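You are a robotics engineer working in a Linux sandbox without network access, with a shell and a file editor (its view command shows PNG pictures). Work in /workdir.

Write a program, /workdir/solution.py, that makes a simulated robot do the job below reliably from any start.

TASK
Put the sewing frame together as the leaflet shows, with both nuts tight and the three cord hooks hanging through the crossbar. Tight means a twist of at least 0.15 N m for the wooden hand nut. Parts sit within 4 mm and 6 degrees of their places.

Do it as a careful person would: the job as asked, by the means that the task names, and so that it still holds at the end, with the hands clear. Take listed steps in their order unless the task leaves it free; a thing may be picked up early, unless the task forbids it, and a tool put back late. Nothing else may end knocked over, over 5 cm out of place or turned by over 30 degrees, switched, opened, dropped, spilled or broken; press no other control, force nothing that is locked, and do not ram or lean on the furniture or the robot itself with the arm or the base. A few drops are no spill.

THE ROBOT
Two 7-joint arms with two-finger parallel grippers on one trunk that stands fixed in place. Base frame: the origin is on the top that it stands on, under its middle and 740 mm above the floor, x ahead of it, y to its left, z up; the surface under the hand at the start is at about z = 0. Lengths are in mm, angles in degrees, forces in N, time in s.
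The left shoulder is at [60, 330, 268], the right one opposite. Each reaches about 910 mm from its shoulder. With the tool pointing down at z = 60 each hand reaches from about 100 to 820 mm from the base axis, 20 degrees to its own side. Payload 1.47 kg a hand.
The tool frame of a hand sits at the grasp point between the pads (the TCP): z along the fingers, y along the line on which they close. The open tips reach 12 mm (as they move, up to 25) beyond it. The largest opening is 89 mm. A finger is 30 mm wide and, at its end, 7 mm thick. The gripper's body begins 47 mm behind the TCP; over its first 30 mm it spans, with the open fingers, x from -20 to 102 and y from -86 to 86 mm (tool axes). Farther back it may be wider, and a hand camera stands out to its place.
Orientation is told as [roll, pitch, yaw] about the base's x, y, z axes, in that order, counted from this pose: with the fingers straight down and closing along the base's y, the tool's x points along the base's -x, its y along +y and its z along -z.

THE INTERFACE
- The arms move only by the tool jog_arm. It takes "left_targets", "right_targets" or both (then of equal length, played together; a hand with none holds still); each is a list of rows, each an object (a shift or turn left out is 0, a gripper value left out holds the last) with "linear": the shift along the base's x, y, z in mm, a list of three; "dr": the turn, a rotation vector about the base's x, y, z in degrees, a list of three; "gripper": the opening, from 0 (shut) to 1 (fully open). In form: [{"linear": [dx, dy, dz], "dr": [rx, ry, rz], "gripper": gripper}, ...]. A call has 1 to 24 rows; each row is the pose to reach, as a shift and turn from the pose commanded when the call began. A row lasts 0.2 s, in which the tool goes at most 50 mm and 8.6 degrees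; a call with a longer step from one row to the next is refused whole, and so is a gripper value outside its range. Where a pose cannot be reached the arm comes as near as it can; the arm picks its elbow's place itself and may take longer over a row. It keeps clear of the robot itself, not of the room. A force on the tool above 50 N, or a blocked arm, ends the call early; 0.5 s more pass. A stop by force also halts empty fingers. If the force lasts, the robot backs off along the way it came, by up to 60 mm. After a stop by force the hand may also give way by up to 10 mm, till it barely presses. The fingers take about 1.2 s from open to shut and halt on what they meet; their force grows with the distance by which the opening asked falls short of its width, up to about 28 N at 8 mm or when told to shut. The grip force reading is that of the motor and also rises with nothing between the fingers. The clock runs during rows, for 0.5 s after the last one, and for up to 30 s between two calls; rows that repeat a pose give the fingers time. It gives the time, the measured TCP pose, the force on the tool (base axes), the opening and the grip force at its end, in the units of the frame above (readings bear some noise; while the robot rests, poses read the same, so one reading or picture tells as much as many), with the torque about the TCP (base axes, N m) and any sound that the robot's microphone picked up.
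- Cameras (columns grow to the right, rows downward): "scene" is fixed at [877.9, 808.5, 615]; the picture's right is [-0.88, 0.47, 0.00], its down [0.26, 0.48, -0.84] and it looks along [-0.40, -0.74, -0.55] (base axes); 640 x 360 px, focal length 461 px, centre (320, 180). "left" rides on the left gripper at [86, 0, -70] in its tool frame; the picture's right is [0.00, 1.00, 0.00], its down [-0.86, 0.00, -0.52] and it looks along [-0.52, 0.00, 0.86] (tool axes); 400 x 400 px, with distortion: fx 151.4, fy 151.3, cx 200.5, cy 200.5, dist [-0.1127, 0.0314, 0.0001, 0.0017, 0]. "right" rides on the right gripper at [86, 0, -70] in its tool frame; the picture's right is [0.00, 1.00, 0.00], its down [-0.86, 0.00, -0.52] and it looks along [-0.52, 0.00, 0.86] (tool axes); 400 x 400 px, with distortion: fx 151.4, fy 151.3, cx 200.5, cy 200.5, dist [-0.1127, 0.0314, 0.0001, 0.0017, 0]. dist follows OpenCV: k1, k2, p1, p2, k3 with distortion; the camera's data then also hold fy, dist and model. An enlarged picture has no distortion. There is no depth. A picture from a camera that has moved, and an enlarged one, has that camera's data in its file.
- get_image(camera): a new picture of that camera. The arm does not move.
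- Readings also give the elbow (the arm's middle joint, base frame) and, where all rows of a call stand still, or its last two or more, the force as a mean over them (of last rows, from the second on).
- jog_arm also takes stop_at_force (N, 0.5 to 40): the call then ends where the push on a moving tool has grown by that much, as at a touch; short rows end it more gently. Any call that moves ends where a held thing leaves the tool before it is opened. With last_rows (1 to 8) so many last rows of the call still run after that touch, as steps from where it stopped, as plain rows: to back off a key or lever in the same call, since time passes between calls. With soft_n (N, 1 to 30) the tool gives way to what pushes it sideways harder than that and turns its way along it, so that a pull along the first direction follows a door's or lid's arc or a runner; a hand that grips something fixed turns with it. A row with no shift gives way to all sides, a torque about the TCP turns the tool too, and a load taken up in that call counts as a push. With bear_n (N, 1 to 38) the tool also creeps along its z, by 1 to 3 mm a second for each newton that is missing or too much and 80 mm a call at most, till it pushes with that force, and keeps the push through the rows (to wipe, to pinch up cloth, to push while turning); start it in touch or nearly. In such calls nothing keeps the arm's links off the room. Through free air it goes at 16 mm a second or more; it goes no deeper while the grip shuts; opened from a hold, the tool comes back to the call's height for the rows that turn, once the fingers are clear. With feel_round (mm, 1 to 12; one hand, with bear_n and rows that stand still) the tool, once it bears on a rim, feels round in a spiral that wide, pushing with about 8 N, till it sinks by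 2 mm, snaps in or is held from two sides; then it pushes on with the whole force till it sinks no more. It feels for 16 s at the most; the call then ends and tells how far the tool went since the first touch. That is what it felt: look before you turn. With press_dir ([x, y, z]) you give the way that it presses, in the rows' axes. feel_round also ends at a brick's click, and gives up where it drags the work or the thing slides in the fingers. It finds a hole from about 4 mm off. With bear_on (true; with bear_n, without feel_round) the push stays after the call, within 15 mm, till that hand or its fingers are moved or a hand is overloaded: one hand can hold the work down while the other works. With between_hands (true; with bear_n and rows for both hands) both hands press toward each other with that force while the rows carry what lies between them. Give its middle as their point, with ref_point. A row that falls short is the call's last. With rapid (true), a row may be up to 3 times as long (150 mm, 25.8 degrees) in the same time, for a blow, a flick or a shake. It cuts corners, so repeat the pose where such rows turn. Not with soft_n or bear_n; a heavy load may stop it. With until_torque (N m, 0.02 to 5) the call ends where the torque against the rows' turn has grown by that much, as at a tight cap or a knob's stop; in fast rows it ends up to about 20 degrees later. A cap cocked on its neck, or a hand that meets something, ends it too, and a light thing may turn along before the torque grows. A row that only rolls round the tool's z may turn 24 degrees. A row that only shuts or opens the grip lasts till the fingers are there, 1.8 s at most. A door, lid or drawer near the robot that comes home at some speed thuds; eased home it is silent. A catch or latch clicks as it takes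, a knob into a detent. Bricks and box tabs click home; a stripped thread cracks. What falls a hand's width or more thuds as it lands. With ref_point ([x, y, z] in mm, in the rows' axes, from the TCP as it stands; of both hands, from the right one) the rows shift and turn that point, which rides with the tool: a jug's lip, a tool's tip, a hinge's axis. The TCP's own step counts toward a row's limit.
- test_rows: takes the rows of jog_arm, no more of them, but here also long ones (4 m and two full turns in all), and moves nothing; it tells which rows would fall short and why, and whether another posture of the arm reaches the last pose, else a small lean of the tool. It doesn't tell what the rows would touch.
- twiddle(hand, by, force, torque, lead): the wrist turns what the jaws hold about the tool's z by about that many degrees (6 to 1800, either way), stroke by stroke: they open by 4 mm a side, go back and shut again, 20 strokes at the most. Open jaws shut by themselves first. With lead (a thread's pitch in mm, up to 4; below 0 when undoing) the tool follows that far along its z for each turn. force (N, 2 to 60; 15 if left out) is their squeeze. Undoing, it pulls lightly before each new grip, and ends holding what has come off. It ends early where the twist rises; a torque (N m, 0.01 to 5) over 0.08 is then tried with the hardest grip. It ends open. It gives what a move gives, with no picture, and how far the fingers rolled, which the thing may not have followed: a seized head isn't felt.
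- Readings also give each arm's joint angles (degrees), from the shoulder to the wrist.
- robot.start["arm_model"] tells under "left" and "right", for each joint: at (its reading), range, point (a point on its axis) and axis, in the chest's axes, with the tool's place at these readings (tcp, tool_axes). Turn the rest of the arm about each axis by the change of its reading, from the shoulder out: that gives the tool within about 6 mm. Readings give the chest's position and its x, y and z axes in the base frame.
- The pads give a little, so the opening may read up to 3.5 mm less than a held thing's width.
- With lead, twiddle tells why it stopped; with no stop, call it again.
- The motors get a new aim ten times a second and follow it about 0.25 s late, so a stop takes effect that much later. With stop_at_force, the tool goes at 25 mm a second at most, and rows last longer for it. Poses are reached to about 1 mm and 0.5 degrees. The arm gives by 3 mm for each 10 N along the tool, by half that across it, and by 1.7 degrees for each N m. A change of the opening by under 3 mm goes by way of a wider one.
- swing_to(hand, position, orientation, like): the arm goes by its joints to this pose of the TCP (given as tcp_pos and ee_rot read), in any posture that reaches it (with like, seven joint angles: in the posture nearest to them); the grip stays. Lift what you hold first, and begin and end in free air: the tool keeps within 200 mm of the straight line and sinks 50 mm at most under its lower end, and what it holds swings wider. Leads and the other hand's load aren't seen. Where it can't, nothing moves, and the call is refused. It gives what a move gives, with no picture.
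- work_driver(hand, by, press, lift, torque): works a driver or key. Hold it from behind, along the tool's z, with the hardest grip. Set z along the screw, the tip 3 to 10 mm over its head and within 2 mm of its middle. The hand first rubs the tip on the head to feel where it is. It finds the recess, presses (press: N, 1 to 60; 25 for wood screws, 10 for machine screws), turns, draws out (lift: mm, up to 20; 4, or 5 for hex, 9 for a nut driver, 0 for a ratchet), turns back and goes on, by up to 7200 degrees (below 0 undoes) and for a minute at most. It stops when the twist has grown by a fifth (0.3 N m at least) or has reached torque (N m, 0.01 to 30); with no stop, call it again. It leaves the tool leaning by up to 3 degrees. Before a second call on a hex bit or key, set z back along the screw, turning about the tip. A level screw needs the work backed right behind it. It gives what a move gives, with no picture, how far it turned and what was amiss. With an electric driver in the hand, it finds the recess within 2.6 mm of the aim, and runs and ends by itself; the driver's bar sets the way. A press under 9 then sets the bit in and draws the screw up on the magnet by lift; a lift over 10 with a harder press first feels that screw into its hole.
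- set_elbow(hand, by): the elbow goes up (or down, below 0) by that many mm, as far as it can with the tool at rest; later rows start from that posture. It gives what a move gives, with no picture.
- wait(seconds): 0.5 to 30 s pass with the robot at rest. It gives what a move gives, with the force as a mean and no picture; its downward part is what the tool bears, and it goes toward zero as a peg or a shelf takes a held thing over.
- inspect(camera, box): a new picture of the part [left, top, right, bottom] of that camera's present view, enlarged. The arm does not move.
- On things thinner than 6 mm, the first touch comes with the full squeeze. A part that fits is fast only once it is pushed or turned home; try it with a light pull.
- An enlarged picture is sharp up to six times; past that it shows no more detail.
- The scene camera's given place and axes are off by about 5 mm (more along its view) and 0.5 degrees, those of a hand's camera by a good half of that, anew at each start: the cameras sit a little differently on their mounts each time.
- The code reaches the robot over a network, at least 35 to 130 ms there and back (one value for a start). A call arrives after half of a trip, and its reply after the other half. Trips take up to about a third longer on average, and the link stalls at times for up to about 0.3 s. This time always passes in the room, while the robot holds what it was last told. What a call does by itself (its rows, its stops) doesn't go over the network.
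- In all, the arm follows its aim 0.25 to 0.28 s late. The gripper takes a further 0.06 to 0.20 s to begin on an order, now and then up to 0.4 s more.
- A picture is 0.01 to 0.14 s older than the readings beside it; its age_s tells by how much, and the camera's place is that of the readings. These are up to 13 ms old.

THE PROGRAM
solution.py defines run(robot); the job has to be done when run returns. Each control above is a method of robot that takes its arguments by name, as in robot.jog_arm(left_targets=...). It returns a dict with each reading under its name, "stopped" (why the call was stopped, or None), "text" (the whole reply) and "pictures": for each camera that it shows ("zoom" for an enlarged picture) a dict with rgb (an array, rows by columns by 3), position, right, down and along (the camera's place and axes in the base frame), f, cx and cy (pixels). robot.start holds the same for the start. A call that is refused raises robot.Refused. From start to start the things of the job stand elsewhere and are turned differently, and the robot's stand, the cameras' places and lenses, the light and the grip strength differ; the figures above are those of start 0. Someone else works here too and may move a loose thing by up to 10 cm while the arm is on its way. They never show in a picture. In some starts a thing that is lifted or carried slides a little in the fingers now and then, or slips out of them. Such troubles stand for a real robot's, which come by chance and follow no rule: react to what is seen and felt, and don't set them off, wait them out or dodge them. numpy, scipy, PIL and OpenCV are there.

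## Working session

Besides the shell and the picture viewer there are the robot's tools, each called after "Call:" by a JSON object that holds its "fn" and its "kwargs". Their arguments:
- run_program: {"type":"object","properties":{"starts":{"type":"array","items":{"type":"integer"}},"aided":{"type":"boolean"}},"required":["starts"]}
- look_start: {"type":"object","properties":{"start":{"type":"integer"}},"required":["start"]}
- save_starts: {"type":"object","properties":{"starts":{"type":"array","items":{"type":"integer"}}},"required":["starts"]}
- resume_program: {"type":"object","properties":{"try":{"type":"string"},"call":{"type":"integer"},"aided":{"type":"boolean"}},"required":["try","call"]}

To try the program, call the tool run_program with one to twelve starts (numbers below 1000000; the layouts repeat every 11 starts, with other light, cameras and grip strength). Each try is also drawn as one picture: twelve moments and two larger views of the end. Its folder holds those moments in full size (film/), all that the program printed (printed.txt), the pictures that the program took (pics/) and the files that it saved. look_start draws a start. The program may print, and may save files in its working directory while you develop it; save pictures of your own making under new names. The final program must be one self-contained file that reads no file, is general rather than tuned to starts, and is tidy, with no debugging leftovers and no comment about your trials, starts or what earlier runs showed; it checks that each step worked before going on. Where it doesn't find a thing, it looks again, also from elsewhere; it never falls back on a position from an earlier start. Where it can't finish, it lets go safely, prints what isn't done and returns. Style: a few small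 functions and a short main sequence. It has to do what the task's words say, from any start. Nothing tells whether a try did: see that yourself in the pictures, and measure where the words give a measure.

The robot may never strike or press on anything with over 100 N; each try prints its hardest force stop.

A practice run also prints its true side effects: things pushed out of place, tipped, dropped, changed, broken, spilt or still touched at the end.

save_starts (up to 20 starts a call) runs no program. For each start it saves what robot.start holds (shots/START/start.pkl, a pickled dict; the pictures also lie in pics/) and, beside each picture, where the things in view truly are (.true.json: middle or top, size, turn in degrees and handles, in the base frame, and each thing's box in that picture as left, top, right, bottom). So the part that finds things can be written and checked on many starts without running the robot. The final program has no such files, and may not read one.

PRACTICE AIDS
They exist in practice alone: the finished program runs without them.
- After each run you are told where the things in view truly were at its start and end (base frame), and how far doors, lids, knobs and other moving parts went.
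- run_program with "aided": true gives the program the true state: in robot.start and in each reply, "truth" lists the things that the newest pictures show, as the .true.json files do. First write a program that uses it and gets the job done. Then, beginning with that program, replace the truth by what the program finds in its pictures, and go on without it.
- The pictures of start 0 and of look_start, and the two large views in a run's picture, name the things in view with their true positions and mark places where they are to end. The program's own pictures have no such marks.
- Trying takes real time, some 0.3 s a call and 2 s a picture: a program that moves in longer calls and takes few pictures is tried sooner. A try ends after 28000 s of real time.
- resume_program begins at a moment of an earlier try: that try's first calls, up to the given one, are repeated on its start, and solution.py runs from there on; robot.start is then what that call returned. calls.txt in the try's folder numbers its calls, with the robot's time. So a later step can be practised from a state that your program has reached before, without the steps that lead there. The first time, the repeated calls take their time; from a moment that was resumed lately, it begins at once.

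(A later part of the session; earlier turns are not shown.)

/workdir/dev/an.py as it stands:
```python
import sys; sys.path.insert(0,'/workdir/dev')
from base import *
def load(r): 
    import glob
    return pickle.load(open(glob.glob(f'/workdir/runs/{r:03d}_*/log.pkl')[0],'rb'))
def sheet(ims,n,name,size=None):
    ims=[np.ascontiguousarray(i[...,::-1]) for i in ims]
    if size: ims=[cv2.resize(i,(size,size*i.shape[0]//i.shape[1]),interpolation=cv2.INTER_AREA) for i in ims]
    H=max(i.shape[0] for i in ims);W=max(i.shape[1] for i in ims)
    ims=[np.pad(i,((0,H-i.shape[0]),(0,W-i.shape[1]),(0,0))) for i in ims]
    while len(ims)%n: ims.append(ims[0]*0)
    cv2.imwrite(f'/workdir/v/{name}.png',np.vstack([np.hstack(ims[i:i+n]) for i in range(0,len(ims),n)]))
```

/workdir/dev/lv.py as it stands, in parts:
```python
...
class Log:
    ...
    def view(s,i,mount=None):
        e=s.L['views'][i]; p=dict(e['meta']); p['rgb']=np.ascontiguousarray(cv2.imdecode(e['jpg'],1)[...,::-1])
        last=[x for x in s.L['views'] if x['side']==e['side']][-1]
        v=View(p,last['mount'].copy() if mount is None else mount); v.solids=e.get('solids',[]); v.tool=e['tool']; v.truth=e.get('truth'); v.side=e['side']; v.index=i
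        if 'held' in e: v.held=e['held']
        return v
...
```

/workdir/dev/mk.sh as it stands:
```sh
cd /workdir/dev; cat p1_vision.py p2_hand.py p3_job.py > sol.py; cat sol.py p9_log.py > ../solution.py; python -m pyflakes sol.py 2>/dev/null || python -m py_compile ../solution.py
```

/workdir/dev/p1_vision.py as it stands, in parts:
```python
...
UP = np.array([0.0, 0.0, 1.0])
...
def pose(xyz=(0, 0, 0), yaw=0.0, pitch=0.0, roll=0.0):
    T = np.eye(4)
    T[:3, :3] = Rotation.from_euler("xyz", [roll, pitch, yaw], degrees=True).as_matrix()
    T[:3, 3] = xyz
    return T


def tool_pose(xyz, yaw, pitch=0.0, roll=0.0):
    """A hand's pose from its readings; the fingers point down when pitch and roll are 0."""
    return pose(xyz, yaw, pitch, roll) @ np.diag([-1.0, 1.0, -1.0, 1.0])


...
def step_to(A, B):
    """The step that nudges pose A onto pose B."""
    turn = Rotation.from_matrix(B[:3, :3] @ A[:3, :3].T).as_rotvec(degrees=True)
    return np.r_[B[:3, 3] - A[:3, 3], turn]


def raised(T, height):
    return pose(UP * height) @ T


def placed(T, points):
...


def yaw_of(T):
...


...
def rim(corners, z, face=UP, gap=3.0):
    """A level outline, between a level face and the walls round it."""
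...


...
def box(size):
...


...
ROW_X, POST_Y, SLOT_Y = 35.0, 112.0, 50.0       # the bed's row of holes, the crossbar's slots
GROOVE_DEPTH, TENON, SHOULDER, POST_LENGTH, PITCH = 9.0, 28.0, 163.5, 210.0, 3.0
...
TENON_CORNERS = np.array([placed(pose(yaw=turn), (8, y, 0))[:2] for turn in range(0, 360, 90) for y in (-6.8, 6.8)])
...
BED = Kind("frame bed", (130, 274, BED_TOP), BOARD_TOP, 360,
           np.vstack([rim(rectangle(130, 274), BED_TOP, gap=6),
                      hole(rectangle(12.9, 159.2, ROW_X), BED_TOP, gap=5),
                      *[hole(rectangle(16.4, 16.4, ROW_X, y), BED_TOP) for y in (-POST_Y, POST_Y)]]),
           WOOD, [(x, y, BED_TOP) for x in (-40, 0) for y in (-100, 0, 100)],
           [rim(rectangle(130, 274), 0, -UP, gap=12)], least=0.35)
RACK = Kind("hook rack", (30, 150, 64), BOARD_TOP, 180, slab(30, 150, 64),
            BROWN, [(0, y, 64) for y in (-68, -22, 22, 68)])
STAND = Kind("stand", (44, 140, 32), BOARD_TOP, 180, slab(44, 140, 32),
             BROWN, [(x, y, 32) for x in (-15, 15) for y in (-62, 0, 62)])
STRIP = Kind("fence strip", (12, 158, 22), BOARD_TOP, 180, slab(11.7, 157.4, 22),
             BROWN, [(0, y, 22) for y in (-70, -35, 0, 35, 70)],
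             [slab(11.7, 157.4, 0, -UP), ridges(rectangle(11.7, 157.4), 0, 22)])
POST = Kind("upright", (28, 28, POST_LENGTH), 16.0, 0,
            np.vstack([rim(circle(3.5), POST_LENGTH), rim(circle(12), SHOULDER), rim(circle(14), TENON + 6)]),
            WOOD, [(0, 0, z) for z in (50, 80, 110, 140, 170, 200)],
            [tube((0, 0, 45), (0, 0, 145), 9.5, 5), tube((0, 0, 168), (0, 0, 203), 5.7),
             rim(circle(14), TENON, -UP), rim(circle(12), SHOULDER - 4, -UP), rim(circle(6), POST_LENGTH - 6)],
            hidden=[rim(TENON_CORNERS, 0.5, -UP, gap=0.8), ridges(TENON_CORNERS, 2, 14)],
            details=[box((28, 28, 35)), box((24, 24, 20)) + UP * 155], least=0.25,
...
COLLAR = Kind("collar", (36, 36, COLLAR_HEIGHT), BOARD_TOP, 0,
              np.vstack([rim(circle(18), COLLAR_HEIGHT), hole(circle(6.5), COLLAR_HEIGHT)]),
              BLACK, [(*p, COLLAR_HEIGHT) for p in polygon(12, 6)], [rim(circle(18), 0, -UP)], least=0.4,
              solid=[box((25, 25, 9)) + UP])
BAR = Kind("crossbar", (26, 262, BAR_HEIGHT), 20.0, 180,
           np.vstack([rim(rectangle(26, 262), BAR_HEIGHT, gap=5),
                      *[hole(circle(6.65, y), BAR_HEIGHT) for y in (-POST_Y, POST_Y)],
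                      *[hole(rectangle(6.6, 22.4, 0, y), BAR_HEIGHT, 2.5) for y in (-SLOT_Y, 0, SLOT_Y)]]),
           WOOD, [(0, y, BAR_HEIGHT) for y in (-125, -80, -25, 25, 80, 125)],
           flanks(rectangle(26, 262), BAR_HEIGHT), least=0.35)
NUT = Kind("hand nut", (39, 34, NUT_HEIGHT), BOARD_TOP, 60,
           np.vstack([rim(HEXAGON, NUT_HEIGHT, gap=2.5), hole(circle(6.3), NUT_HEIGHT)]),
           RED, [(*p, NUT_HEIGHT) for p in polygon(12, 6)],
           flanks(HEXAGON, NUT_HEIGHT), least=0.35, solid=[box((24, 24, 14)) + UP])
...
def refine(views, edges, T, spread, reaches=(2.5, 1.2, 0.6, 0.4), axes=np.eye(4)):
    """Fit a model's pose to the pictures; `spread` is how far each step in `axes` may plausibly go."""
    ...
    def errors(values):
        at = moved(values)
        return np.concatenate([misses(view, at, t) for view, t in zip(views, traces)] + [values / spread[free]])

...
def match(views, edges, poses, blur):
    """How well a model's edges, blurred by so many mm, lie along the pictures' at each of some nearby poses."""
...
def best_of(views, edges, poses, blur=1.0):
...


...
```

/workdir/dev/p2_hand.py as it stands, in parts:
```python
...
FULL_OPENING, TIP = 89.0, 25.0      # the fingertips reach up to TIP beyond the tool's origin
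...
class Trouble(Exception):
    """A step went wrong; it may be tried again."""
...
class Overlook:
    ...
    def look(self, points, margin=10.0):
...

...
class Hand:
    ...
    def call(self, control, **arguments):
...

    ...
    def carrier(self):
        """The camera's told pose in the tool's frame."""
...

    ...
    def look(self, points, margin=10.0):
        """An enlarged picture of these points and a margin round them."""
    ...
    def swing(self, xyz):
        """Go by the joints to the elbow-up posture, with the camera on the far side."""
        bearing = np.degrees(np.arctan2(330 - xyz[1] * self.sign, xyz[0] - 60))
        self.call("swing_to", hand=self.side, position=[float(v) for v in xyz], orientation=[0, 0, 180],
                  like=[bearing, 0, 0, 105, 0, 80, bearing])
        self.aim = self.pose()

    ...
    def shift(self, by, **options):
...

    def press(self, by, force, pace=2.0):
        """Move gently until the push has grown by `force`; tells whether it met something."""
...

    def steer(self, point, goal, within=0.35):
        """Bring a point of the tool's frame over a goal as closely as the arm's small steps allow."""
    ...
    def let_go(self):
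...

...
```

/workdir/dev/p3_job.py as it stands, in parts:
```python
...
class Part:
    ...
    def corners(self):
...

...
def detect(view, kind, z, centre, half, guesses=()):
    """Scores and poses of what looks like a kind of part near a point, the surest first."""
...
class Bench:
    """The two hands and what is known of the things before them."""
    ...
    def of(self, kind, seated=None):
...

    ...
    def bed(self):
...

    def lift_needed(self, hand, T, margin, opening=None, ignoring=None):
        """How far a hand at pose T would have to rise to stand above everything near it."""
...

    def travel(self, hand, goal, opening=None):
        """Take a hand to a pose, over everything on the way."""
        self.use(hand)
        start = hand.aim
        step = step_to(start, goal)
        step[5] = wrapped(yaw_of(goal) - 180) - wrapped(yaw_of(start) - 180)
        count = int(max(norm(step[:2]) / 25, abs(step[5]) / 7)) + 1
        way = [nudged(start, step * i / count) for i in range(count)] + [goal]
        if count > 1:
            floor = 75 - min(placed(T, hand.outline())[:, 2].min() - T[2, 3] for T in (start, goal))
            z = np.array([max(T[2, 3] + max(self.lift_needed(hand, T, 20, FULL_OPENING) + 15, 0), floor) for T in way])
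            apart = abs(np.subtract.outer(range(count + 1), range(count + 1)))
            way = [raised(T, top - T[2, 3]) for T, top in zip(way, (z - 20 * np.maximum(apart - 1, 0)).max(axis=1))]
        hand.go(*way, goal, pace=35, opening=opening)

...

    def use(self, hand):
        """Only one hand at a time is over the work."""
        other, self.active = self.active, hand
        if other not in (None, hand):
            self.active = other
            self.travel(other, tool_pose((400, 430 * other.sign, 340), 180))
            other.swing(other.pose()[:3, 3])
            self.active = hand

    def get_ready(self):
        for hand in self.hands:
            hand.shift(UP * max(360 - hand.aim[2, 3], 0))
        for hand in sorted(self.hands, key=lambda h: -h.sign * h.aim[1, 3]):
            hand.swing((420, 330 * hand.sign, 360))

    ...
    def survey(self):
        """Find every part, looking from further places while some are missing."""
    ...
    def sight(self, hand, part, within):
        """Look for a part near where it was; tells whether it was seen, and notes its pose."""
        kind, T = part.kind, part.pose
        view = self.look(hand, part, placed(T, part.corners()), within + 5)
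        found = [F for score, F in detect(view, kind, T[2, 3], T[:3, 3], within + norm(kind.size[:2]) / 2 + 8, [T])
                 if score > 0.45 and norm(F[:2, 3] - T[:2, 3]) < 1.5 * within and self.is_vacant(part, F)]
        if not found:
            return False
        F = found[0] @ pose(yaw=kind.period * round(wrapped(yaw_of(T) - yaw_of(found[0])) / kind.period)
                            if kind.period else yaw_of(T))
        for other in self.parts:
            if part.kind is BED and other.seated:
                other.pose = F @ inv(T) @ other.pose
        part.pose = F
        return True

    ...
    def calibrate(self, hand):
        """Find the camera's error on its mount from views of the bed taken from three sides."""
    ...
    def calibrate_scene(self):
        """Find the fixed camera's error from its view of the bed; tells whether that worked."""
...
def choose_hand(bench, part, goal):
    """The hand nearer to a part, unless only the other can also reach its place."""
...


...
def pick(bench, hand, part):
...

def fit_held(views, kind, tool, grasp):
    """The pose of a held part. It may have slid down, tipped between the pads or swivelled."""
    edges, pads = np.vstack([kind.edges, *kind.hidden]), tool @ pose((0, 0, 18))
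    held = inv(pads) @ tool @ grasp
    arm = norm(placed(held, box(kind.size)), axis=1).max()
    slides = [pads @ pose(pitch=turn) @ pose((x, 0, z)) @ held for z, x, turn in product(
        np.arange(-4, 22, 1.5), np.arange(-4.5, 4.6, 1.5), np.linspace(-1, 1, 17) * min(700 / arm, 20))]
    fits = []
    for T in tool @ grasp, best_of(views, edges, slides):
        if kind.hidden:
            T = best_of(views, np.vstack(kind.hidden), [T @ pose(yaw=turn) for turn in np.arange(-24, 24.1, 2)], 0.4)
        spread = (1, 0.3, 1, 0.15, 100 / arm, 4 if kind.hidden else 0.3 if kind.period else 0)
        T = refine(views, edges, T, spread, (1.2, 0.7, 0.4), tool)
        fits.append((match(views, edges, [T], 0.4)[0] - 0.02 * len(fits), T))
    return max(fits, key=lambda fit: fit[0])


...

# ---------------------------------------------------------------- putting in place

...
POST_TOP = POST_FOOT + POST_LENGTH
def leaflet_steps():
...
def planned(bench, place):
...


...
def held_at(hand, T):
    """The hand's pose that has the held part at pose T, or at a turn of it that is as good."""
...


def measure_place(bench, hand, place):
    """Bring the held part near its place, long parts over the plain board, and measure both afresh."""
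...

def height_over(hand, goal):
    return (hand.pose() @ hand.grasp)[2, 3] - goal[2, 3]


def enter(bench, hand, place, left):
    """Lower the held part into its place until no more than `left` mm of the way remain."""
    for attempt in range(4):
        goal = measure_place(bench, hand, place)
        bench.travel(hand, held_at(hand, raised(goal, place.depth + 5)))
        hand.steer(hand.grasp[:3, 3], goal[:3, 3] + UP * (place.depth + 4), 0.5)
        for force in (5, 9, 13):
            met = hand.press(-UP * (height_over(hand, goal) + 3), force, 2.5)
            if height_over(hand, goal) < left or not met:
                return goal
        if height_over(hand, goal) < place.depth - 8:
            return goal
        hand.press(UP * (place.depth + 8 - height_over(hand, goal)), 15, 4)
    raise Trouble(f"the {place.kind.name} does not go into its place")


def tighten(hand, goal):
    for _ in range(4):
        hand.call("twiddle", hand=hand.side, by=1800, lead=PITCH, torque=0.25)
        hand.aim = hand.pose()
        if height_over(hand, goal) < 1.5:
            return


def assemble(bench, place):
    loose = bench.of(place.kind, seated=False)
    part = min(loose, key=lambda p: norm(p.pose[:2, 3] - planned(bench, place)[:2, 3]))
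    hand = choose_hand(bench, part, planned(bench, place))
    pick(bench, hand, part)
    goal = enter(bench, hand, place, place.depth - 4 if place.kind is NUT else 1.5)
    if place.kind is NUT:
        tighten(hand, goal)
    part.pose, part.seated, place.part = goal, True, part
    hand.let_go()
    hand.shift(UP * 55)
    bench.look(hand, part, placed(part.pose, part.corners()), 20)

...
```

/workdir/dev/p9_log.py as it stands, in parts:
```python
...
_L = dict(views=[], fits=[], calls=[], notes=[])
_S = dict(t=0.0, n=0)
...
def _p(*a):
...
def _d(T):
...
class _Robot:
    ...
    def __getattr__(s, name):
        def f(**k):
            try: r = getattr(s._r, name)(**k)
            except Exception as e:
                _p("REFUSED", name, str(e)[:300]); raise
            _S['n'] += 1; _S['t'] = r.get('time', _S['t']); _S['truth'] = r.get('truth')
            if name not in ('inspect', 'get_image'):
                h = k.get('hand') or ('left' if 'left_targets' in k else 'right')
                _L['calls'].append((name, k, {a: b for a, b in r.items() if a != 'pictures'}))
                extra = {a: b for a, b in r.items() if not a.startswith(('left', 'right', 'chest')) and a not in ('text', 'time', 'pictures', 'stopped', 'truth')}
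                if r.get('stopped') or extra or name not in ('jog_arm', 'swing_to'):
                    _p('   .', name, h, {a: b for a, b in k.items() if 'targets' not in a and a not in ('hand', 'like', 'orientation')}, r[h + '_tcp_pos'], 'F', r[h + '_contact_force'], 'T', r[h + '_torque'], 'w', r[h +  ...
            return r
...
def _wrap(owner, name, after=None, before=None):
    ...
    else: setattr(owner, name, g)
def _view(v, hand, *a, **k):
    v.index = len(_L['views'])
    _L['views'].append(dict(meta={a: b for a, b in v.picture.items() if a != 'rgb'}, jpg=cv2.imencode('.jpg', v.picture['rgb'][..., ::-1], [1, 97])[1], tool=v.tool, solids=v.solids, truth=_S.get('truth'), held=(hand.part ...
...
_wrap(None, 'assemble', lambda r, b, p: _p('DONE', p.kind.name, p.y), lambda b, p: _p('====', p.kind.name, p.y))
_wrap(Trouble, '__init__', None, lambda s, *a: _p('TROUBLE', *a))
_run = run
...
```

View /workdir/v/a.png

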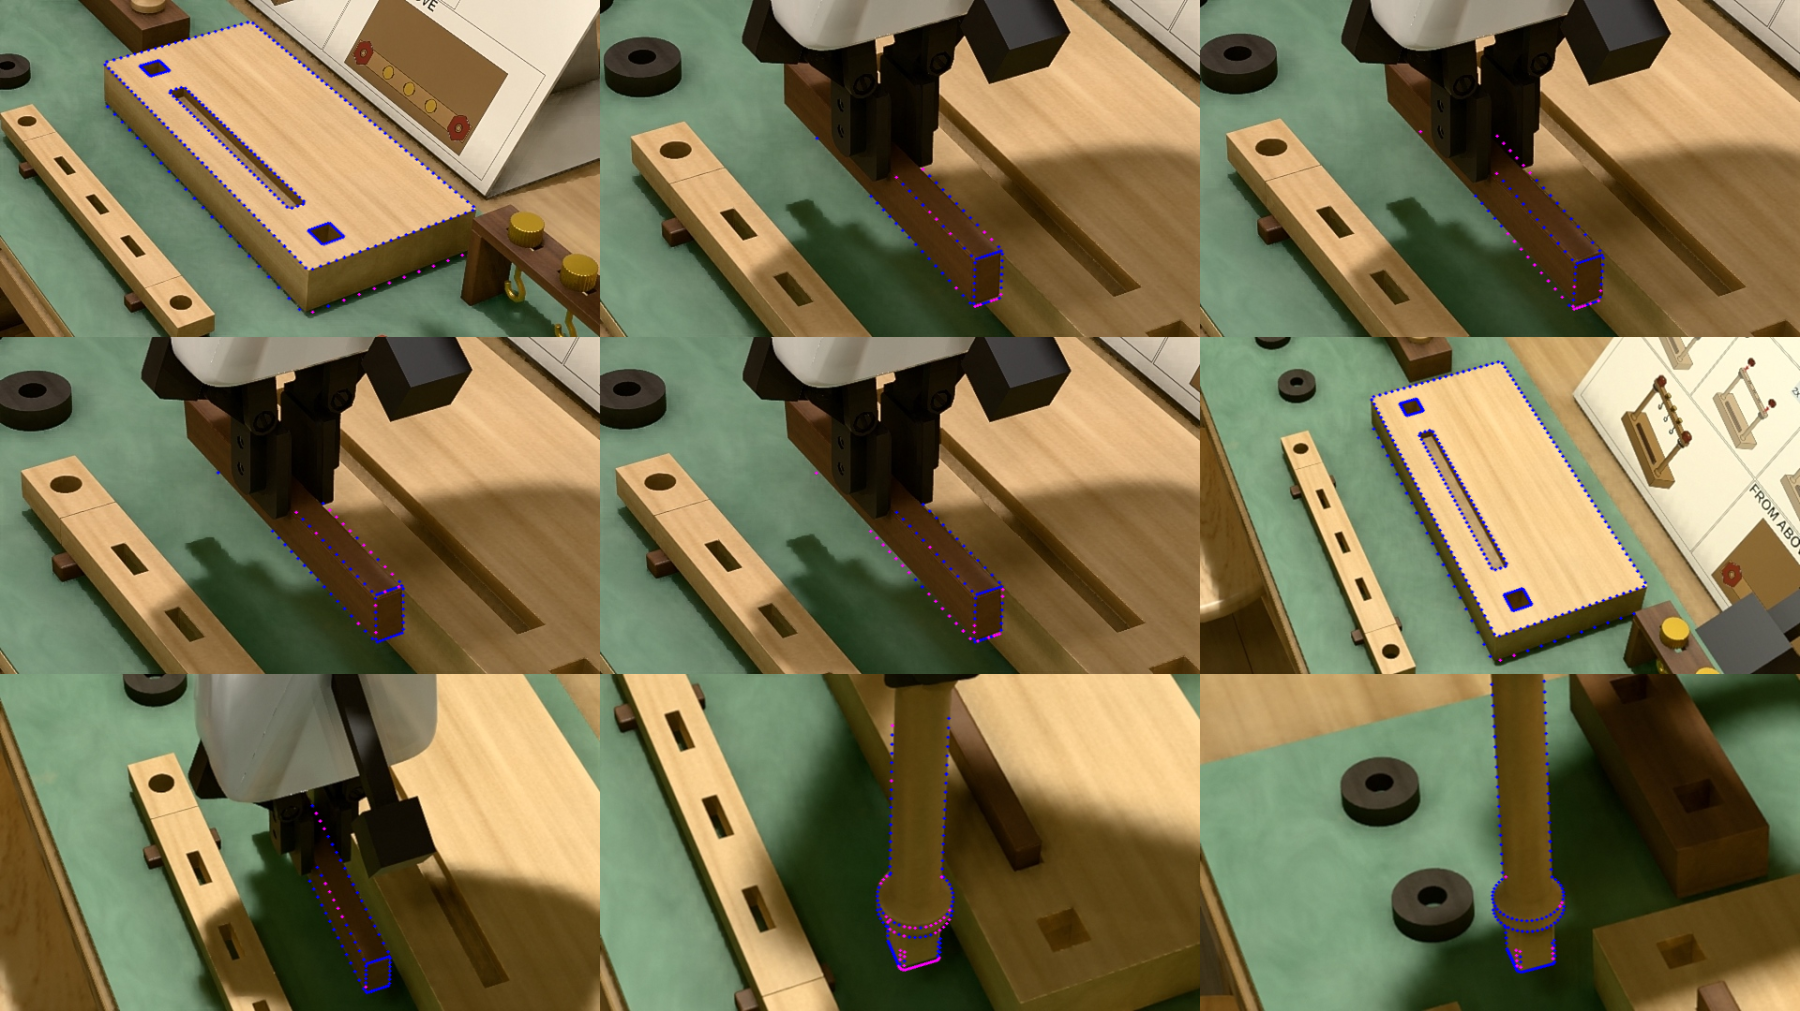

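```bash
cd /workdir/dev; cat > t5.py <<'E'
from lv import *
for s in range(11):
    st=pickle.load(open(f'/workdir/shots/{s}/start.pkl','rb'))
    print(s,*[f"{h[0]} {np.round(st[h+'_tcp_pos'])} el {np.round(st[h+'_elbow'])} j {np.round(st[h+'_joint angles'])}" for h in('left','right')])
for r,s in((7,0),(7,1),(7,2)):
    l=Log(r,s)
    for n,k,x in l.calls[:4]: print(s,n,x['left_elbow'],x['right_elbow'],x['left_joint angles'])
E
python t5.py | sed 's/  */ /g; s/\. / /g'; ls ../runs/008_start1/film
```

```text
0 l [408 383 285.] el [144 78 402.] j [ 80 69 -126 126 50 104 122.] r [462 13 274.] el [ 140 -269 549.] j [ 31 10 11 97 -2 73 -138.]
1 l [380 95 352.] el [ 40 348 563.] j [ 38 -16 -1 113 -0 83 -143.] r [ 386 -255 297.] el [ 46 -509 505.] j [ 74 -44 -44 130 -29 85 -138.]
2 l [350 176 348.] el [ 17 438 543.] j [ 60 -32 -23 124 -12 86 -139.] r [ 377 -106 327.] el [ 38 -368 564.] j [ 47 -18 -10 119 -3 79 -142.]
3 l [356 164 320.] el [ 31 438 542.] j [ 63 -31 -26 127 -13 81 -138.] r [380 -93 354.] el [ 45 -354 564.] j [ 46 -16 -8 112 -2 83 -141.]
4 l [410 216 308.] el [ 81 487 523.] j [ 83 -38 -49 124 -28 84 -136.] r [ 377 -107 313.] el [ 42 -368 565.] j [ 47 -18 -10 121 -3 77 -142.]
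5 l [363 147 353.] el [ 36 415 554.] j [ 61 -26 -23 120 -10 85 -139.] r [ 337 -199 349.] el [ 13 -465 529.] j [ 62 -38 -25 127 -15 89 -138.]
6 l [409 217 321.] el [108 510 500.] j [ 92 -45 -51 121 -33 91 -130.] r [ 434 -330 321.] el [ 39 -481 523.] j [ 67 -37 -49 120 -27 86 -154.]
7 l [382 84 284.] el [ 60 360 566.] j [ 59 -15 -19 122 -5 72 -138.] r [ 434 -330 284.] el [ 28 -191 531.] j [-61 -34 49 127 25 78 157.]
8 l [430 170 280.] el [ 54 368 562.] j [ 50 -16 -24 123 -7 71 -151.] r [ 447 -240 327.] el [ 101 -483 524.] j [ 89 -37 -56 115 -30 88 -140.]
9 l [376 269 332.] el [ 36 513 502.] j [ 72 -45 -40 126 -27 91 -140.] r [383 -84 288.] el [ 50 -351 565.] j [ 44 -14 -6 122 -2 72 -141.]
10 l [337 359 346.] el [-64 474 498.] j [ 42 -48 -29 130 -21 94 -160.] r [461 -42 340.] el [ 116 -290 557.] j [ 28 3 8 95 -0 82 -144.]
0 jog_arm [149.0, 99.0, 430.2] [140.4, -268.9, 548.9] [77.6, 62.7, -131.9, 114.5, 44.9, 110.5, 123.9]
0 jog_arm [149.0, 99.0, 430.2] [149.2, -268.2, 542.2] [77.7, 62.7, -131.9, 114.5, 44.9, 110.5, 123.9]
0 swing_to [-3.9, 330.3, 559.2] [149.2, -268.2, 542.2] [0.2, -22.4, -0.2, 117.3, 0.0, 85.3, -0.1]
0 swing_to [-4.2, 331.5, 558.9] [-2.9, -326.0, 559.5] [0.2, -22.4, -0.3, 117.3, 0.0, 85.3, 0.0]
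1 jog_arm [38.7, 348.5, 564.8] [41.3, -509.3, 507.0] [37.9, -15.5, -1.2, 111.4, -0.3, 84.0, -143.2]
1 jog_arm [38.7, 348.5, 564.8] [48.8, -496.9, 513.8] [37.9, -15.4, -1.2, 111.4, -0.3, 84.1, -143.2]
1 swing_to [38.7, 348.5, 564.8] [-2.8, -331.4, 559.2] [37.9, -15.5, -1.2, 111.4, -0.3, 84.0, -143.2]
1 swing_to [-4.6, 332.7, 558.5] [-2.8, -331.4, 559.2] [0.9, -22.6, -0.7, 117.5, -0.2, 85.0, 0.3]
2 jog_arm [19.8, 437.3, 543.9] [37.8, -367.8, 564.3] [59.6, -32.0, -22.4, 121.9, -11.8, 88.0, -139.3]
2 jog_arm [19.8, 437.3, 543.9] [41.0, -365.4, 561.1] [59.5, -31.9, -22.4, 121.9, -11.8, 88.0, -139.3]
2 swing_to [-6.8, 331.3, 557.8] [41.0, -365.4, 561.1] [0.7, -22.6, -0.4, 117.6, -0.3, 85.0, 0.6]
2 swing_to [-6.8, 331.3, 557.8] [-2.7, -332.3, 560.3] [0.7, -22.6, -0.4, 117.4, -0.4, 85.1, 0.5]
00_0s.png
01_16s.png
02_39s.png
03_69s.png
04_94s.png
05_113s.png
06_138s.png
07_166s.png
08_196s.png
09_244s.png
10_291s.png
11_323s.png
```

```bash
cd /workdir/dev; cat > t5.py <<'E'
from lv import *
l=Log(8,1); last=None
for i,v in enumerate(l.L['views']):
    t=[x for x in v.get('truth') or [] if x['name']=='leaflet']
    if t and t[0]['centre']!=last: last=t[0]['centre']; print(i,v['t'],last,t[0]['yaw'],t[0]['size'])
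for n,k,x in l.calls[:22]: print(x['time'],n,x['left_tcp_pos'],x['left_elbow'],x['left_contact_force'],x['left_joint angles'], [t['centre'] for t in x.get('truth',[]) if t['name']=='leaflet'])
E
python t5.py | sed 's/  */ /g; s/\. / /g'
```

```text
19 47.1 [171.0, 26.0, 133.0] 90.0 [420.0, 193.0, 265.0]
36 125.1 [179.0, 29.0, 133.0] 88.0 [420.0, 193.0, 265.0]
1.0 jog_arm [379.8, 94.9, 359.1] [38.7, 348.5, 564.8] [1.1, 0.5, 0.7] [37.9, -15.5, -1.3, 111.4, -0.3, 84.1, -143.3] [[171.0, 26.0, 133.0]]
2.3 jog_arm [379.9, 94.8, 359.1] [38.7, 348.5, 564.8] [-0.2, 0.4, 0.6] [37.9, -15.5, -1.3, 111.4, -0.4, 84.1, -143.3] [[171.0, 26.0, 133.0]]
5.8 swing_to [379.9, 94.9, 359.1] [38.7, 348.5, 564.8] [0.6, 0.0, 0.4] [37.9, -15.5, -1.3, 111.4, -0.4, 84.1, -143.3] [[171.0, 26.0, 133.0]]
9.4 swing_to [420.2, 330.4, 359.6] [-5.6, 332.7, 558.5] [0.2, -1.0, -0.2] [0.9, -22.7, -0.7, 117.7, -0.3, 84.9, 0.4] []
10.3 jog_arm [419.5, 329.4, 360.5] [-5.6, 332.7, 558.5] [0.7, -0.8, 0.5] [0.9, -22.7, -0.6, 117.5, -0.3, 85.0, 0.4] []
11.4 jog_arm [419.5, 329.5, 360.4] [-5.6, 332.7, 558.5] [-0.3, -0.6, 0.7] [0.9, -22.7, -0.6, 117.5, -0.3, 85.0, 0.4] []
47.1 jog_arm [419.5, 329.6, 360.4] [-5.6, 332.7, 558.5] [-0.4, 0.0, -0.1] [0.9, -22.7, -0.6, 117.5, -0.3, 85.0, 0.4] [[171.0, 26.0, 133.0]]
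52.0 jog_arm [419.5, 329.5, 360.4] [-5.6, 332.7, 558.5] [0.0, -0.1, 0.4] [0.9, -22.7, -0.6, 117.5, -0.3, 85.0, 0.4] [[171.0, 26.0, 133.0]]
55.9 jog_arm [419.5, 329.4, 360.4] [-5.6, 332.7, 558.5] [0.0, -0.7, -0.9] [0.9, -22.7, -0.6, 117.5, -0.3, 85.0, 0.4] [[171.0, 26.0, 133.0]]
59.7 jog_arm [419.5, 329.4, 360.4] [-5.6, 332.7, 558.5] [0.5, 0.2, -0.6] [0.9, -22.7, -0.6, 117.5, -0.3, 85.0, 0.4] [[171.0, 26.0, 133.0]]
63.5 jog_arm [419.5, 329.5, 360.4] [-5.6, 332.7, 558.5] [-0.5, -0.1, 0.8] [0.9, -22.7, -0.6, 117.5, -0.3, 85.0, 0.4] [[171.0, 26.0, 133.0]]
68.1 jog_arm [419.6, 329.4, 360.4] [-5.6, 332.7, 558.5] [0.3, 0.6, -0.7] [0.9, -22.7, -0.6, 117.5, -0.3, 85.0, 0.4] []
68.8 swing_to [419.5, 329.4, 360.4] [-5.6, 332.7, 558.5] [-0.7, -0.5, -0.1] [0.9, -22.7, -0.6, 117.5, -0.3, 85.0, 0.4] []
73.4 jog_arm [399.1, -74.6, 218.5] [151.8, 266.3, 543.8] [0.1, -1.2, 0.3] [21.4, 13.3, 31.3, 104.2, -7.2, 64.6, 55.1] [[171.0, 26.0, 133.0]]
78.4 jog_arm [432.8, -71.5, 197.9] [189.3, 266.0, 527.1] [0.2, -0.1, -1.2] [12.5, 20.5, 39.8, 100.8, -14.5, 64.1, -33.1] [[171.0, 26.0, 133.0]]
82.3 jog_arm [432.0, -71.8, 127.8] [193.8, 245.5, 518.9] [0.2, -0.4, -0.6] [23.8, 23.1, 26.0, 106.5, -12.0, 53.4, 55.2] [[171.0, 26.0, 133.0]]
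86.1 jog_arm [432.1, -71.0, 197.5] [162.7, 246.6, 534.1] [-1.4, 0.1, 0.8] [34.4, 16.5, 14.1, 101.7, -4.1, 62.2, 139.8] [[171.0, 26.0, 133.0]]
89.9 jog_arm [432.9, -71.3, 308.6] [160.2, 254.4, 538.4] [0.8, -0.4, 0.3] [27.3, 15.2, 23.4, 85.9, -5.7, 80.5, 50.8] [[171.0, 26.0, 133.0]]
94.0 jog_arm [536.9, 173.8, 103.5] [182.7, 297.4, 536.6] [-0.3, 0.7, -1.1] [14.2, 15.4, 4.0, 119.3, -1.2, 45.3, 109.0] [[171.0, 26.0, 133.0]]
97.1 jog_arm [537.3, 172.0, 63.6] [205.9, 286.1, 523.9] [-1.2, 0.6, -0.3] [14.6, 20.0, 3.7, 120.5, -1.6, 39.6, 109.4] [[171.0, 26.0, 133.0]]
99.2 jog_arm [538.3, 172.9, 46.6] [213.2, 287.9, 519.7] [-0.1, -0.3, -0.3] [14.7, 22.2, 3.5, 120.7, -1.8, 37.3, 109.4] [[171.0, 26.0, 133.0]]
100.1 jog_arm [538.7, 170.9, 48.0] [213.3, 286.8, 519.9] [-0.8, -0.1, -1.0] [14.8, 22.1, 3.6, 120.4, -1.8, 37.5, 109.6] [[171.0, 26.0, 133.0]]
```

```bash
cd /workdir/dev; sed -i 's/l.calls\[:22\]/l.calls[26:40]/' t5.py; python t5.py | sed 's/  */ /g; s/\. / /g'; python - <<'E'
import cv2,numpy as np
ims=[cv2.imread(f'/workdir/runs/008_start1/film/{n}.png') for n in('04_94s','05_113s','06_138s')]
print(ims[0].shape); cv2.imwrite('/workdir/v/a.png',np.hstack([cv2.resize(i,(640,640*i.shape[0]//i.shape[1])) for i in ims]))
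E
```

```text
19 47.1 [171.0, 26.0, 133.0] 90.0 [420.0, 193.0, 265.0]
36 125.1 [179.0, 29.0, 133.0] 88.0 [420.0, 193.0, 265.0]
109.6 jog_arm [433.5, -74.7, 87.7] [192.7, 217.9, 510.9] [-0.3, -0.6, -0.5] [36.3, 25.4, 11.9, 108.2, -6.1, 46.9, 141.2] [[171.0, 26.0, 133.0]]
111.0 jog_arm [433.3, -75.0, 82.5] [195.1, 219.9, 509.8] [0.6, 0.5, 0.4] [36.4, 25.9, 11.7, 108.3, -6.3, 46.2, 141.3] [[171.0, 26.0, 133.0]]
112.8 jog_arm [433.6, -74.9, 74.6] [198.1, 213.9, 507.2] [-1.7, 1.2, 6.4] [36.7, 26.8, 11.5, 108.3, -6.7, 45.6, 141.6] [[171.0, 26.0, 133.0]]
114.5 jog_arm [433.6, -74.8, 74.6] [194.6, 216.4, 505.9] [-0.9, -0.7, 0.5] [36.7, 26.8, 11.5, 108.3, -6.6, 45.6, 141.6] [[171.0, 26.0, 133.0]]
115.7 jog_arm [434.6, -73.1, 126.3] [177.9, 230.0, 519.7] [0.4, 0.8, 0.0] [36.2, 21.7, 11.9, 106.6, -5.1, 52.0, 140.4] [[171.0, 26.0, 133.0]]
121.1 jog_arm [398.6, 430.2, 339.0] [-23.6, 381.4, 551.2] [0.1, 0.8, -0.2] [17.4, -27.6, -26.1, 121.8, -11.7, 83.7, -4.8] []
122.5 swing_to [399.6, 428.8, 339.3] [-8.9, 311.0, 556.2] [-0.2, 0.1, 1.2] [-15.7, -24.2, -0.4, 122.2, -0.2, 82.0, -16.1] []
125.1 jog_arm [399.5, 429.1, 339.6] [-8.9, 311.0, 556.2] [0.1, 0.7, -0.7] [-15.6, -24.3, -0.6, 122.2, -0.2, 82.0, -16.1] [[179.0, 29.0, 133.0]]
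127.9 jog_arm [399.5, 429.0, 339.6] [-8.9, 311.0, 556.2] [0.4, -1.2, 0.3] [-15.6, -24.3, -0.5, 122.2, -0.2, 82.0, -16.1] [[179.0, 29.0, 133.0]]
131.3 jog_arm [399.5, 429.0, 339.6] [-8.9, 311.0, 556.2] [-0.1, 0.5, -0.3] [-15.6, -24.3, -0.5, 122.2, -0.2, 82.0, -16.1] [[179.0, 29.0, 133.0]]
132.2 jog_arm [399.5, 429.0, 339.6] [-8.9, 311.0, 556.2] [1.0, 0.5, -0.2] [-15.6, -24.3, -0.5, 122.2, -0.2, 82.0, -16.1] [[179.0, 29.0, 133.0]]
133.2 jog_arm [399.5, 429.0, 339.6] [-8.9, 311.0, 556.2] [-0.2, -0.9, -0.2] [-15.6, -24.3, -0.5, 122.2, -0.2, 82.0, -16.1] [[179.0, 29.0, 133.0]]
134.6 jog_arm [399.5, 429.0, 339.6] [-8.9, 311.0, 556.2] [0.5, 0.3, -0.6] [-15.6, -24.3, -0.5, 122.2, -0.2, 82.0, -16.1] [[179.0, 29.0, 133.0]]
138.0 jog_arm [399.5, 429.0, 339.6] [-8.9, 311.0, 556.2] [0.3, 0.4, -0.3] [-15.6, -24.3, -0.5, 122.2, -0.2, 82.0, -16.1] [[179.0, 29.0, 133.0]]
(400, 640, 3)
```

View /workdir/v/a.png

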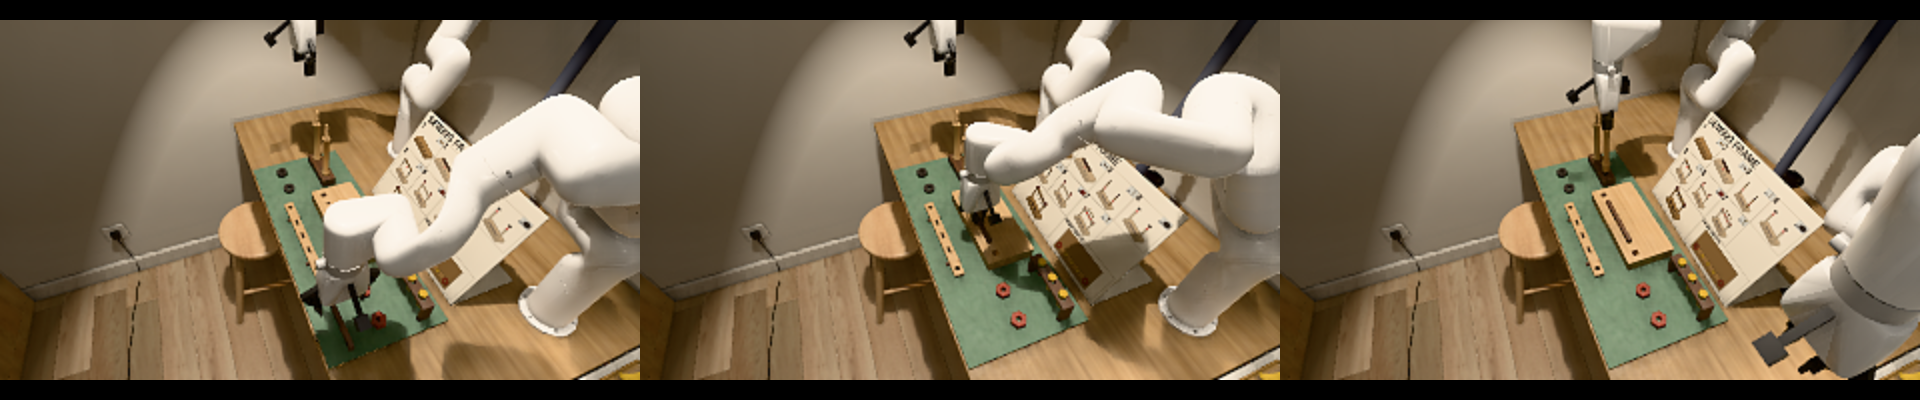

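```bash
cd /workdir/dev; python - <<'E'
s=open('p1_vision.py').read()
s=s.replace("rim(TENON_CORNERS, 0.5,","rim(TENON_CORNERS, 1.1,")
s=s.replace("+ [values / spread[free]])","+ [3 * values / spread[free]])")
open('p1_vision.py','w').write(s)
s=open('p2_hand.py').read()
s=s.replace('''        """Go by the joints to the elbow-up posture, with the camera on the far side."""''','''        """Go by the joints to the elbow-up posture, camera on the far side, shoulder turned from the leaflet."""''')
s=s.replace("like=[bearing, 0, 0, 105, 0, 80, bearing])","like=[bearing + 30, -25, -25, 120, -10, 85, bearing])")
open('p2_hand.py','w').write(s)
s=open('p3_job.py').read()
a=s.index('    def use(self'); b=s.index('    def get_ready')
s=s[:a]+'''    def use(self, hand):
        """Only one hand at a time is over the work."""
        if self.active is not hand:
            self.park()
            self.active = hand

    def park(self):
        hand = self.active
        if hand:
            self.travel(hand, tool_pose((390, 400 * hand.sign, 340), 180))
            hand.swing(hand.pose()[:3, 3])
            self.active = None

'''+s[b:]
s=s.replace("max(self.lift_needed(hand, T, 20, FULL_OPENING) + 15, 0)","max(self.lift_needed(hand, T, 20, FULL_OPENING) + gap, 0)")
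s=s.replace("            floor = 75 - min(","            gap = 25 if hand.part else 15\n            floor = 50 + gap - min(")
a=s.index('def fit_held'); b=s.index('# ---------------------------------------------------------------- putting')
s=s[:a]+'''def fit_held(views, kind, tool, grasp, swivel):
    """Score and pose of a held part. It may have slid down, tipped between the pads or swivelled."""
    edges, pads = np.vstack([kind.edges, *kind.hidden]), tool @ pose((0, 0, 18))
    held = inv(pads) @ tool @ grasp
    arm = norm(placed(held, box(kind.size)), axis=1).max()
    slides = [pads @ pose(pitch=turn) @ pose((x, 0, z)) @ held for z, x, turn in product(
        np.arange(-6, 22, 1.5), np.arange(-3, 3.1, 1.5), np.linspace(-1, 1, 21) * min(900 / arm, 20))]
    fits = []
    for slid, T in enumerate([tool @ grasp, best_of(views, edges, slides)]):
        if swivel and kind.hidden:
            T = best_of(views, np.vstack(kind.hidden), [T @ pose(yaw=turn) for turn in np.arange(-24, 24.1, 2)], 0.4)
        spread = (1, 0.5, 1.5 * slid, 0.15, 100 / arm, 6 * swivel if kind.hidden else 0.3 if kind.period else 0)
        T = refine(views, edges, T, spread, (1.2, 0.7, 0.4), tool)
        fits.append((match(views, edges, [T], 0.4)[0] - 0.05 * slid, T))
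    return max(fits, key=lambda fit: fit[0])


def measure_grasp(bench, hand, swivel=True):
    """See how the held part sits in the fingers; gives the score of the fit."""
    part, T = hand.part, hand.pose() @ hand.grasp
    groups = [placed(T, points) for points in part.kind.details or [part.corners()]]
    views = [bench.look(hand, part, points - UP * 5, 16) for points in groups]
    if part.kind in (STRIP, POST):
        views.append(bench.look(bench.scene, part, groups[0], 30))
    score, part.pose = fit_held(views, part.kind, hand.pose(), hand.grasp, swivel)
    hand.grasp = inv(hand.pose()) @ part.pose
    return score


'''+s[b:]
a=s.index('def height_over'); 
s=s[:a]+'''def height_over(hand, goal):
    """How far the highest corner of the held part's underside is above its goal."""
    return placed(hand.pose() @ hand.grasp, hand.part.corners()[::2])[:, 2].max() - goal[2, 3]


def lower(bench, hand, goal, depth, left):
    """Lower the held part, which enters `depth` above its goal; tells whether it got within `left` of it."""
    bench.travel(hand, held_at(hand, raised(goal, depth + 16)))
    for above in (16, 4):
        hand.steer(hand.grasp[:3, 3], goal[:3, 3] + UP * (depth + above), 0.5)
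        for force in (5, 9, 13):
            met = hand.press(-UP * (height_over(hand, goal) + 3), force, 2.5)
            if height_over(hand, goal) < left or not met:
                break
        measure_grasp(bench, hand, swivel=False)
        if height_over(hand, goal) < left + 1:
            return True
        lowest = placed(hand.part.pose, hand.part.corners())[:, 2].min()
        hand.press(UP * (goal[2, 3] + depth + 4 - lowest), 15, 4)
    return False


def enter(bench, hand, place, left):
    for _ in range(3):
        goal = measure_place(bench, hand, place)
        if lower(bench, hand, goal, place.depth, left):
            return goal
    raise Trouble(f"the {place.kind.name} does not go into its place")


def tighten(hand, goal):
    for _ in range(4):
        hand.call("twiddle", hand=hand.side, by=1800, lead=PITCH, torque=0.25)
        hand.aim = hand.pose()
        if height_over(hand, goal) < 1.5:
            return


def seat_error(bench, hand, place):
    """Look at a part that was put in its place; gives the score of the fit and the step to where it is."""
    part, goal = place.part, place.part.pose
    eyes = [hand, bench.scene] if part.kind in (STRIP, POST) else [hand]
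    views = [bench.look(eye, part, placed(goal, part.corners()), 20) for eye in eyes]
    turns = np.arange(0, 60, 4) if part.kind is NUT else [0]
    poses = [goal @ pose(UP * z, turn) for z, turn in product(np.arange(-3, place.depth + 3), turns)]
    T = refine(views, part.kind.edges, best_of(views, part.kind.edges, poses),
               (2, 2, 2, 1, 1, 3 if part.kind.period else 0))
    return match(views, part.kind.edges, [T], 0.4)[0], T


def assemble(bench, place):
    loose = bench.of(place.kind, seated=False)
    part = min(loose, key=lambda p: norm(p.pose[:2, 3] - planned(bench, place)[:2, 3]))
    hand = choose_hand(bench, part, planned(bench, place))
    pick(bench, hand, part)
    goal = enter(bench, hand, place, place.depth - 4 if place.kind is NUT else 1.5)
    if place.kind is NUT:
        tighten(hand, goal)
    part.pose, part.seated, place.part = goal, True, part
    hand.let_go()
    hand.shift(UP * 55)
    seat_error(bench, hand, place)


def run(robot):
    bench = Bench(robot)
    bench.get_ready()
    bench.survey()
    for hand in bench.hands[::-1]:
        bench.calibrate(hand)
    bench.park()
    bench.calibrate_scene()
    for place in leaflet_steps():
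        assemble(bench, place)
    bench.park()
'''
s=s.replace("        part.pose = F\n        return True","        part.pose = F\n        return True")
s=s.replace('''if kind.period else yaw_of(T))
        for other''','''if kind.period else yaw_of(T) - yaw_of(found[0]))
        for other''')
s=s.replace('''                            if kind.period else yaw_of(T))''','''                            if kind.period else yaw_of(T) - yaw_of(found[0]))''')
open('p3_job.py','w').write(s)

s=open('p9_log.py').read()
a=s.index('def _view'); b=s.index('_wrap(Trouble')
s=s[:a]+'''_V = []
def _view(v, robot, side, *a, **k):
    _V.append(v)
    hand = next((h for h in _S['bench'].hands if h.side == side), None)
    _L['views'].append(dict(meta={a: b for a, b in v.picture.items() if a != 'rgb'}, jpg=cv2.imencode('.jpg', v.picture['rgb'][..., ::-1], [1, 97])[1], tool=hand and v.told @ inv(hand.carrier()), truth=_S.get('truth'),
        held=(hand.part.kind.name, hand.grasp.copy()) if hand and hand.part else None, side=side, mount=v.mount.copy(), t=_S['t']))
_wrap(None, 'enlarge', _view)
_wrap(Bench, '__init__', None, lambda b, r: _S.update(bench=b))
def _solids(v, *a): _L['views'][-1].update(solids=v.solids, own=v.own); _V[:] = []
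_wrap(Bench, 'look', _solids)
def _mark(*a, **k): _S['v0'] = len(_L['views'])
def _fit(tag, kind, T):
    _L['fits'].append((tag, kind, T.copy(), list(range(_S['v0'], len(_L['views'])))))
def _truth(part, T):
    c = placed(T, UP * part.kind.size[2] / 2)
    t = [x for x in _S.get('truth') or [] if x['name'].endswith(part.kind.name)]
    if not t: return ''
    t = min(t, key=lambda x: norm(np.array(x['centre']) - c))
    return f"TRUE-est {np.array(t['centre']) - c} yaw {t['yaw'] - 90} tilt {t.get('tilt')}"
def _sight(r, b, hand, part, within, *a):
    _p('sight' if r else 'MISS', hand.side[0], part.kind.name, within, part.pose[:3, 3], round(yaw_of(part.pose), 1)); _fit('sight' if r else 'MISS', part.kind.name, part.pose)
_wrap(Bench, 'sight', _sight, _mark)
_wrap(Bench, 'calibrate', lambda r, b, h: _p('mount', h.side, h.mount.round(2).tolist(), _d(b.bed.pose)))
_wrap(Bench, 'calibrate_scene', lambda r, b: (_p('mount scene', r, b.scene.wide.mount.round(2).tolist()), _fit('cal', 'frame bed', b.bed.pose)), _mark)
def _mg(r, b, h, *a, **k):
    d = step_to(_S['g0'], h.grasp)
    _p('grasp' if not k else 'inplace', h.part.kind.name, round(r, 2), 'moved', d, 'w', h['width'], 'yaw', round(yaw_of(h.part.pose), 1), _truth(h.part, h.part.pose)); _fit('grasp', h.part.kind.name, h.part.pose)
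_wrap(None, 'measure_grasp', _mg, lambda b, h, *a, **k: (_mark(), _S.update(g0=h.grasp.copy())))
_wrap(None, 'lower', lambda r, b, h, g, *a: _p('lowered', r, round(height_over(h, g), 1)))
_wrap(None, 'post_tip', lambda r, b, h, y: (_p('tip', y, 'lean', r - placed(b.bed.pose, (ROW_X, y, POST_TOP))), _fit('tip', 'tip', pose(r - UP * POST_LENGTH))), _mark)
_wrap(None, 'seat_error', lambda r, b, h, p: (_p('seat', p.kind.name, round(r[0], 2), step_to(planned(b, p), r[1]), _truth(p.part, r[1])), _fit('seat', p.kind.name, r[1])), _mark)
_wrap(None, 'assemble', None, lambda b, p: _p('====', p.kind.name, p.y))
'''+s[b:]
s=s.replace("not a.startswith(('left', 'right', 'chest'))","not a.startswith(('left', 'right', 'chest', 'stopped in'))")
s=s.replace("r[h + '_tcp_pos'], 'F', r[h + '_contact_force'], 'T', r[h + '_torque'], 'w', r[h + '_width'],","r[h + '_tcp_pos'], 'F', r[h + '_contact_force'], *(('T', r[h + '_torque'], 'w', r[h + '_width']) if name != 'jog_arm' else ()),")
s=s.replace("_p('   .', name, h, {a: b for a, b in k.items() if 'targets' not in a and a not in ('hand', 'like', 'orientation')},","_p('   .', name[:3], h[0], [b for a, b in k.items() if 'targets' not in a and a not in ('hand', 'like', 'orientation')],")
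open('p9_log.py','w').write(s)
s=open('lv.py').read()
s=s.replace("v.tool=e['tool'];","v.tool=e['tool']; v.own=e.get('own',[]);")
open('lv.py','w').write(s)
E
sh mk.sh; grep -n "found\[0\]" -A1 p3_job.py
cat > t6.py <<'E'
from lv import *
import cProfile,pstats
l=Log(8,1); v=l.view(0)
pr=cProfile.Profile(); pr.enable()
for k in (BED,BAR,RACK,STAND,STRIP,COLLAR,NUT): detect(v,k,k.rest,(450,110),250)
pr.disable(); pstats.Stats(pr).sort_stats('cumtime').print_stats(14)
E
python t6.py | cut -c1-130 | tail -18
```

```text
169:        F = found[0] @ pose(yaw=kind.period * round(wrapped(yaw_of(T) - yaw_of(found[0])) / kind.period)
170:                            if kind.period else yaw_of(T) - yaw_of(found[0]))
171-        for other in self.parts:

   ncalls  tottime  percall  cumtime  percall filename:lineno(function)
        7    0.018    0.003    7.115    1.016 /workdir/dev/sol.py:601(detect)
        7    0.199    0.028    5.172    0.739 /workdir/dev/sol.py:376(sweep)
     1124    4.218    0.004    4.218    0.004 {filter2D}
       78    0.008    0.000    1.054    0.014 /workdir/dev/sol.py:345(match)
       85    0.234    0.003    0.916    0.011 /workdir/dev/sol.py:279(edge_field)
    17328    0.886    0.000    0.886    0.000 {method 'reduce' of 'numpy.ufunc' objects}
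       44    0.002    0.000    0.707    0.016 /workdir/dev/sol.py:326(refine)
       44    0.015    0.000    0.651    0.015 /workdir/dev/sol.py:362(best_of)
     3652    0.002    0.000    0.577    0.000 {method 'sum' of 'numpy.ndarray' objects}
      379    0.169    0.000    0.555    0.001 /workdir/dev/sol.py:234(shows)
```

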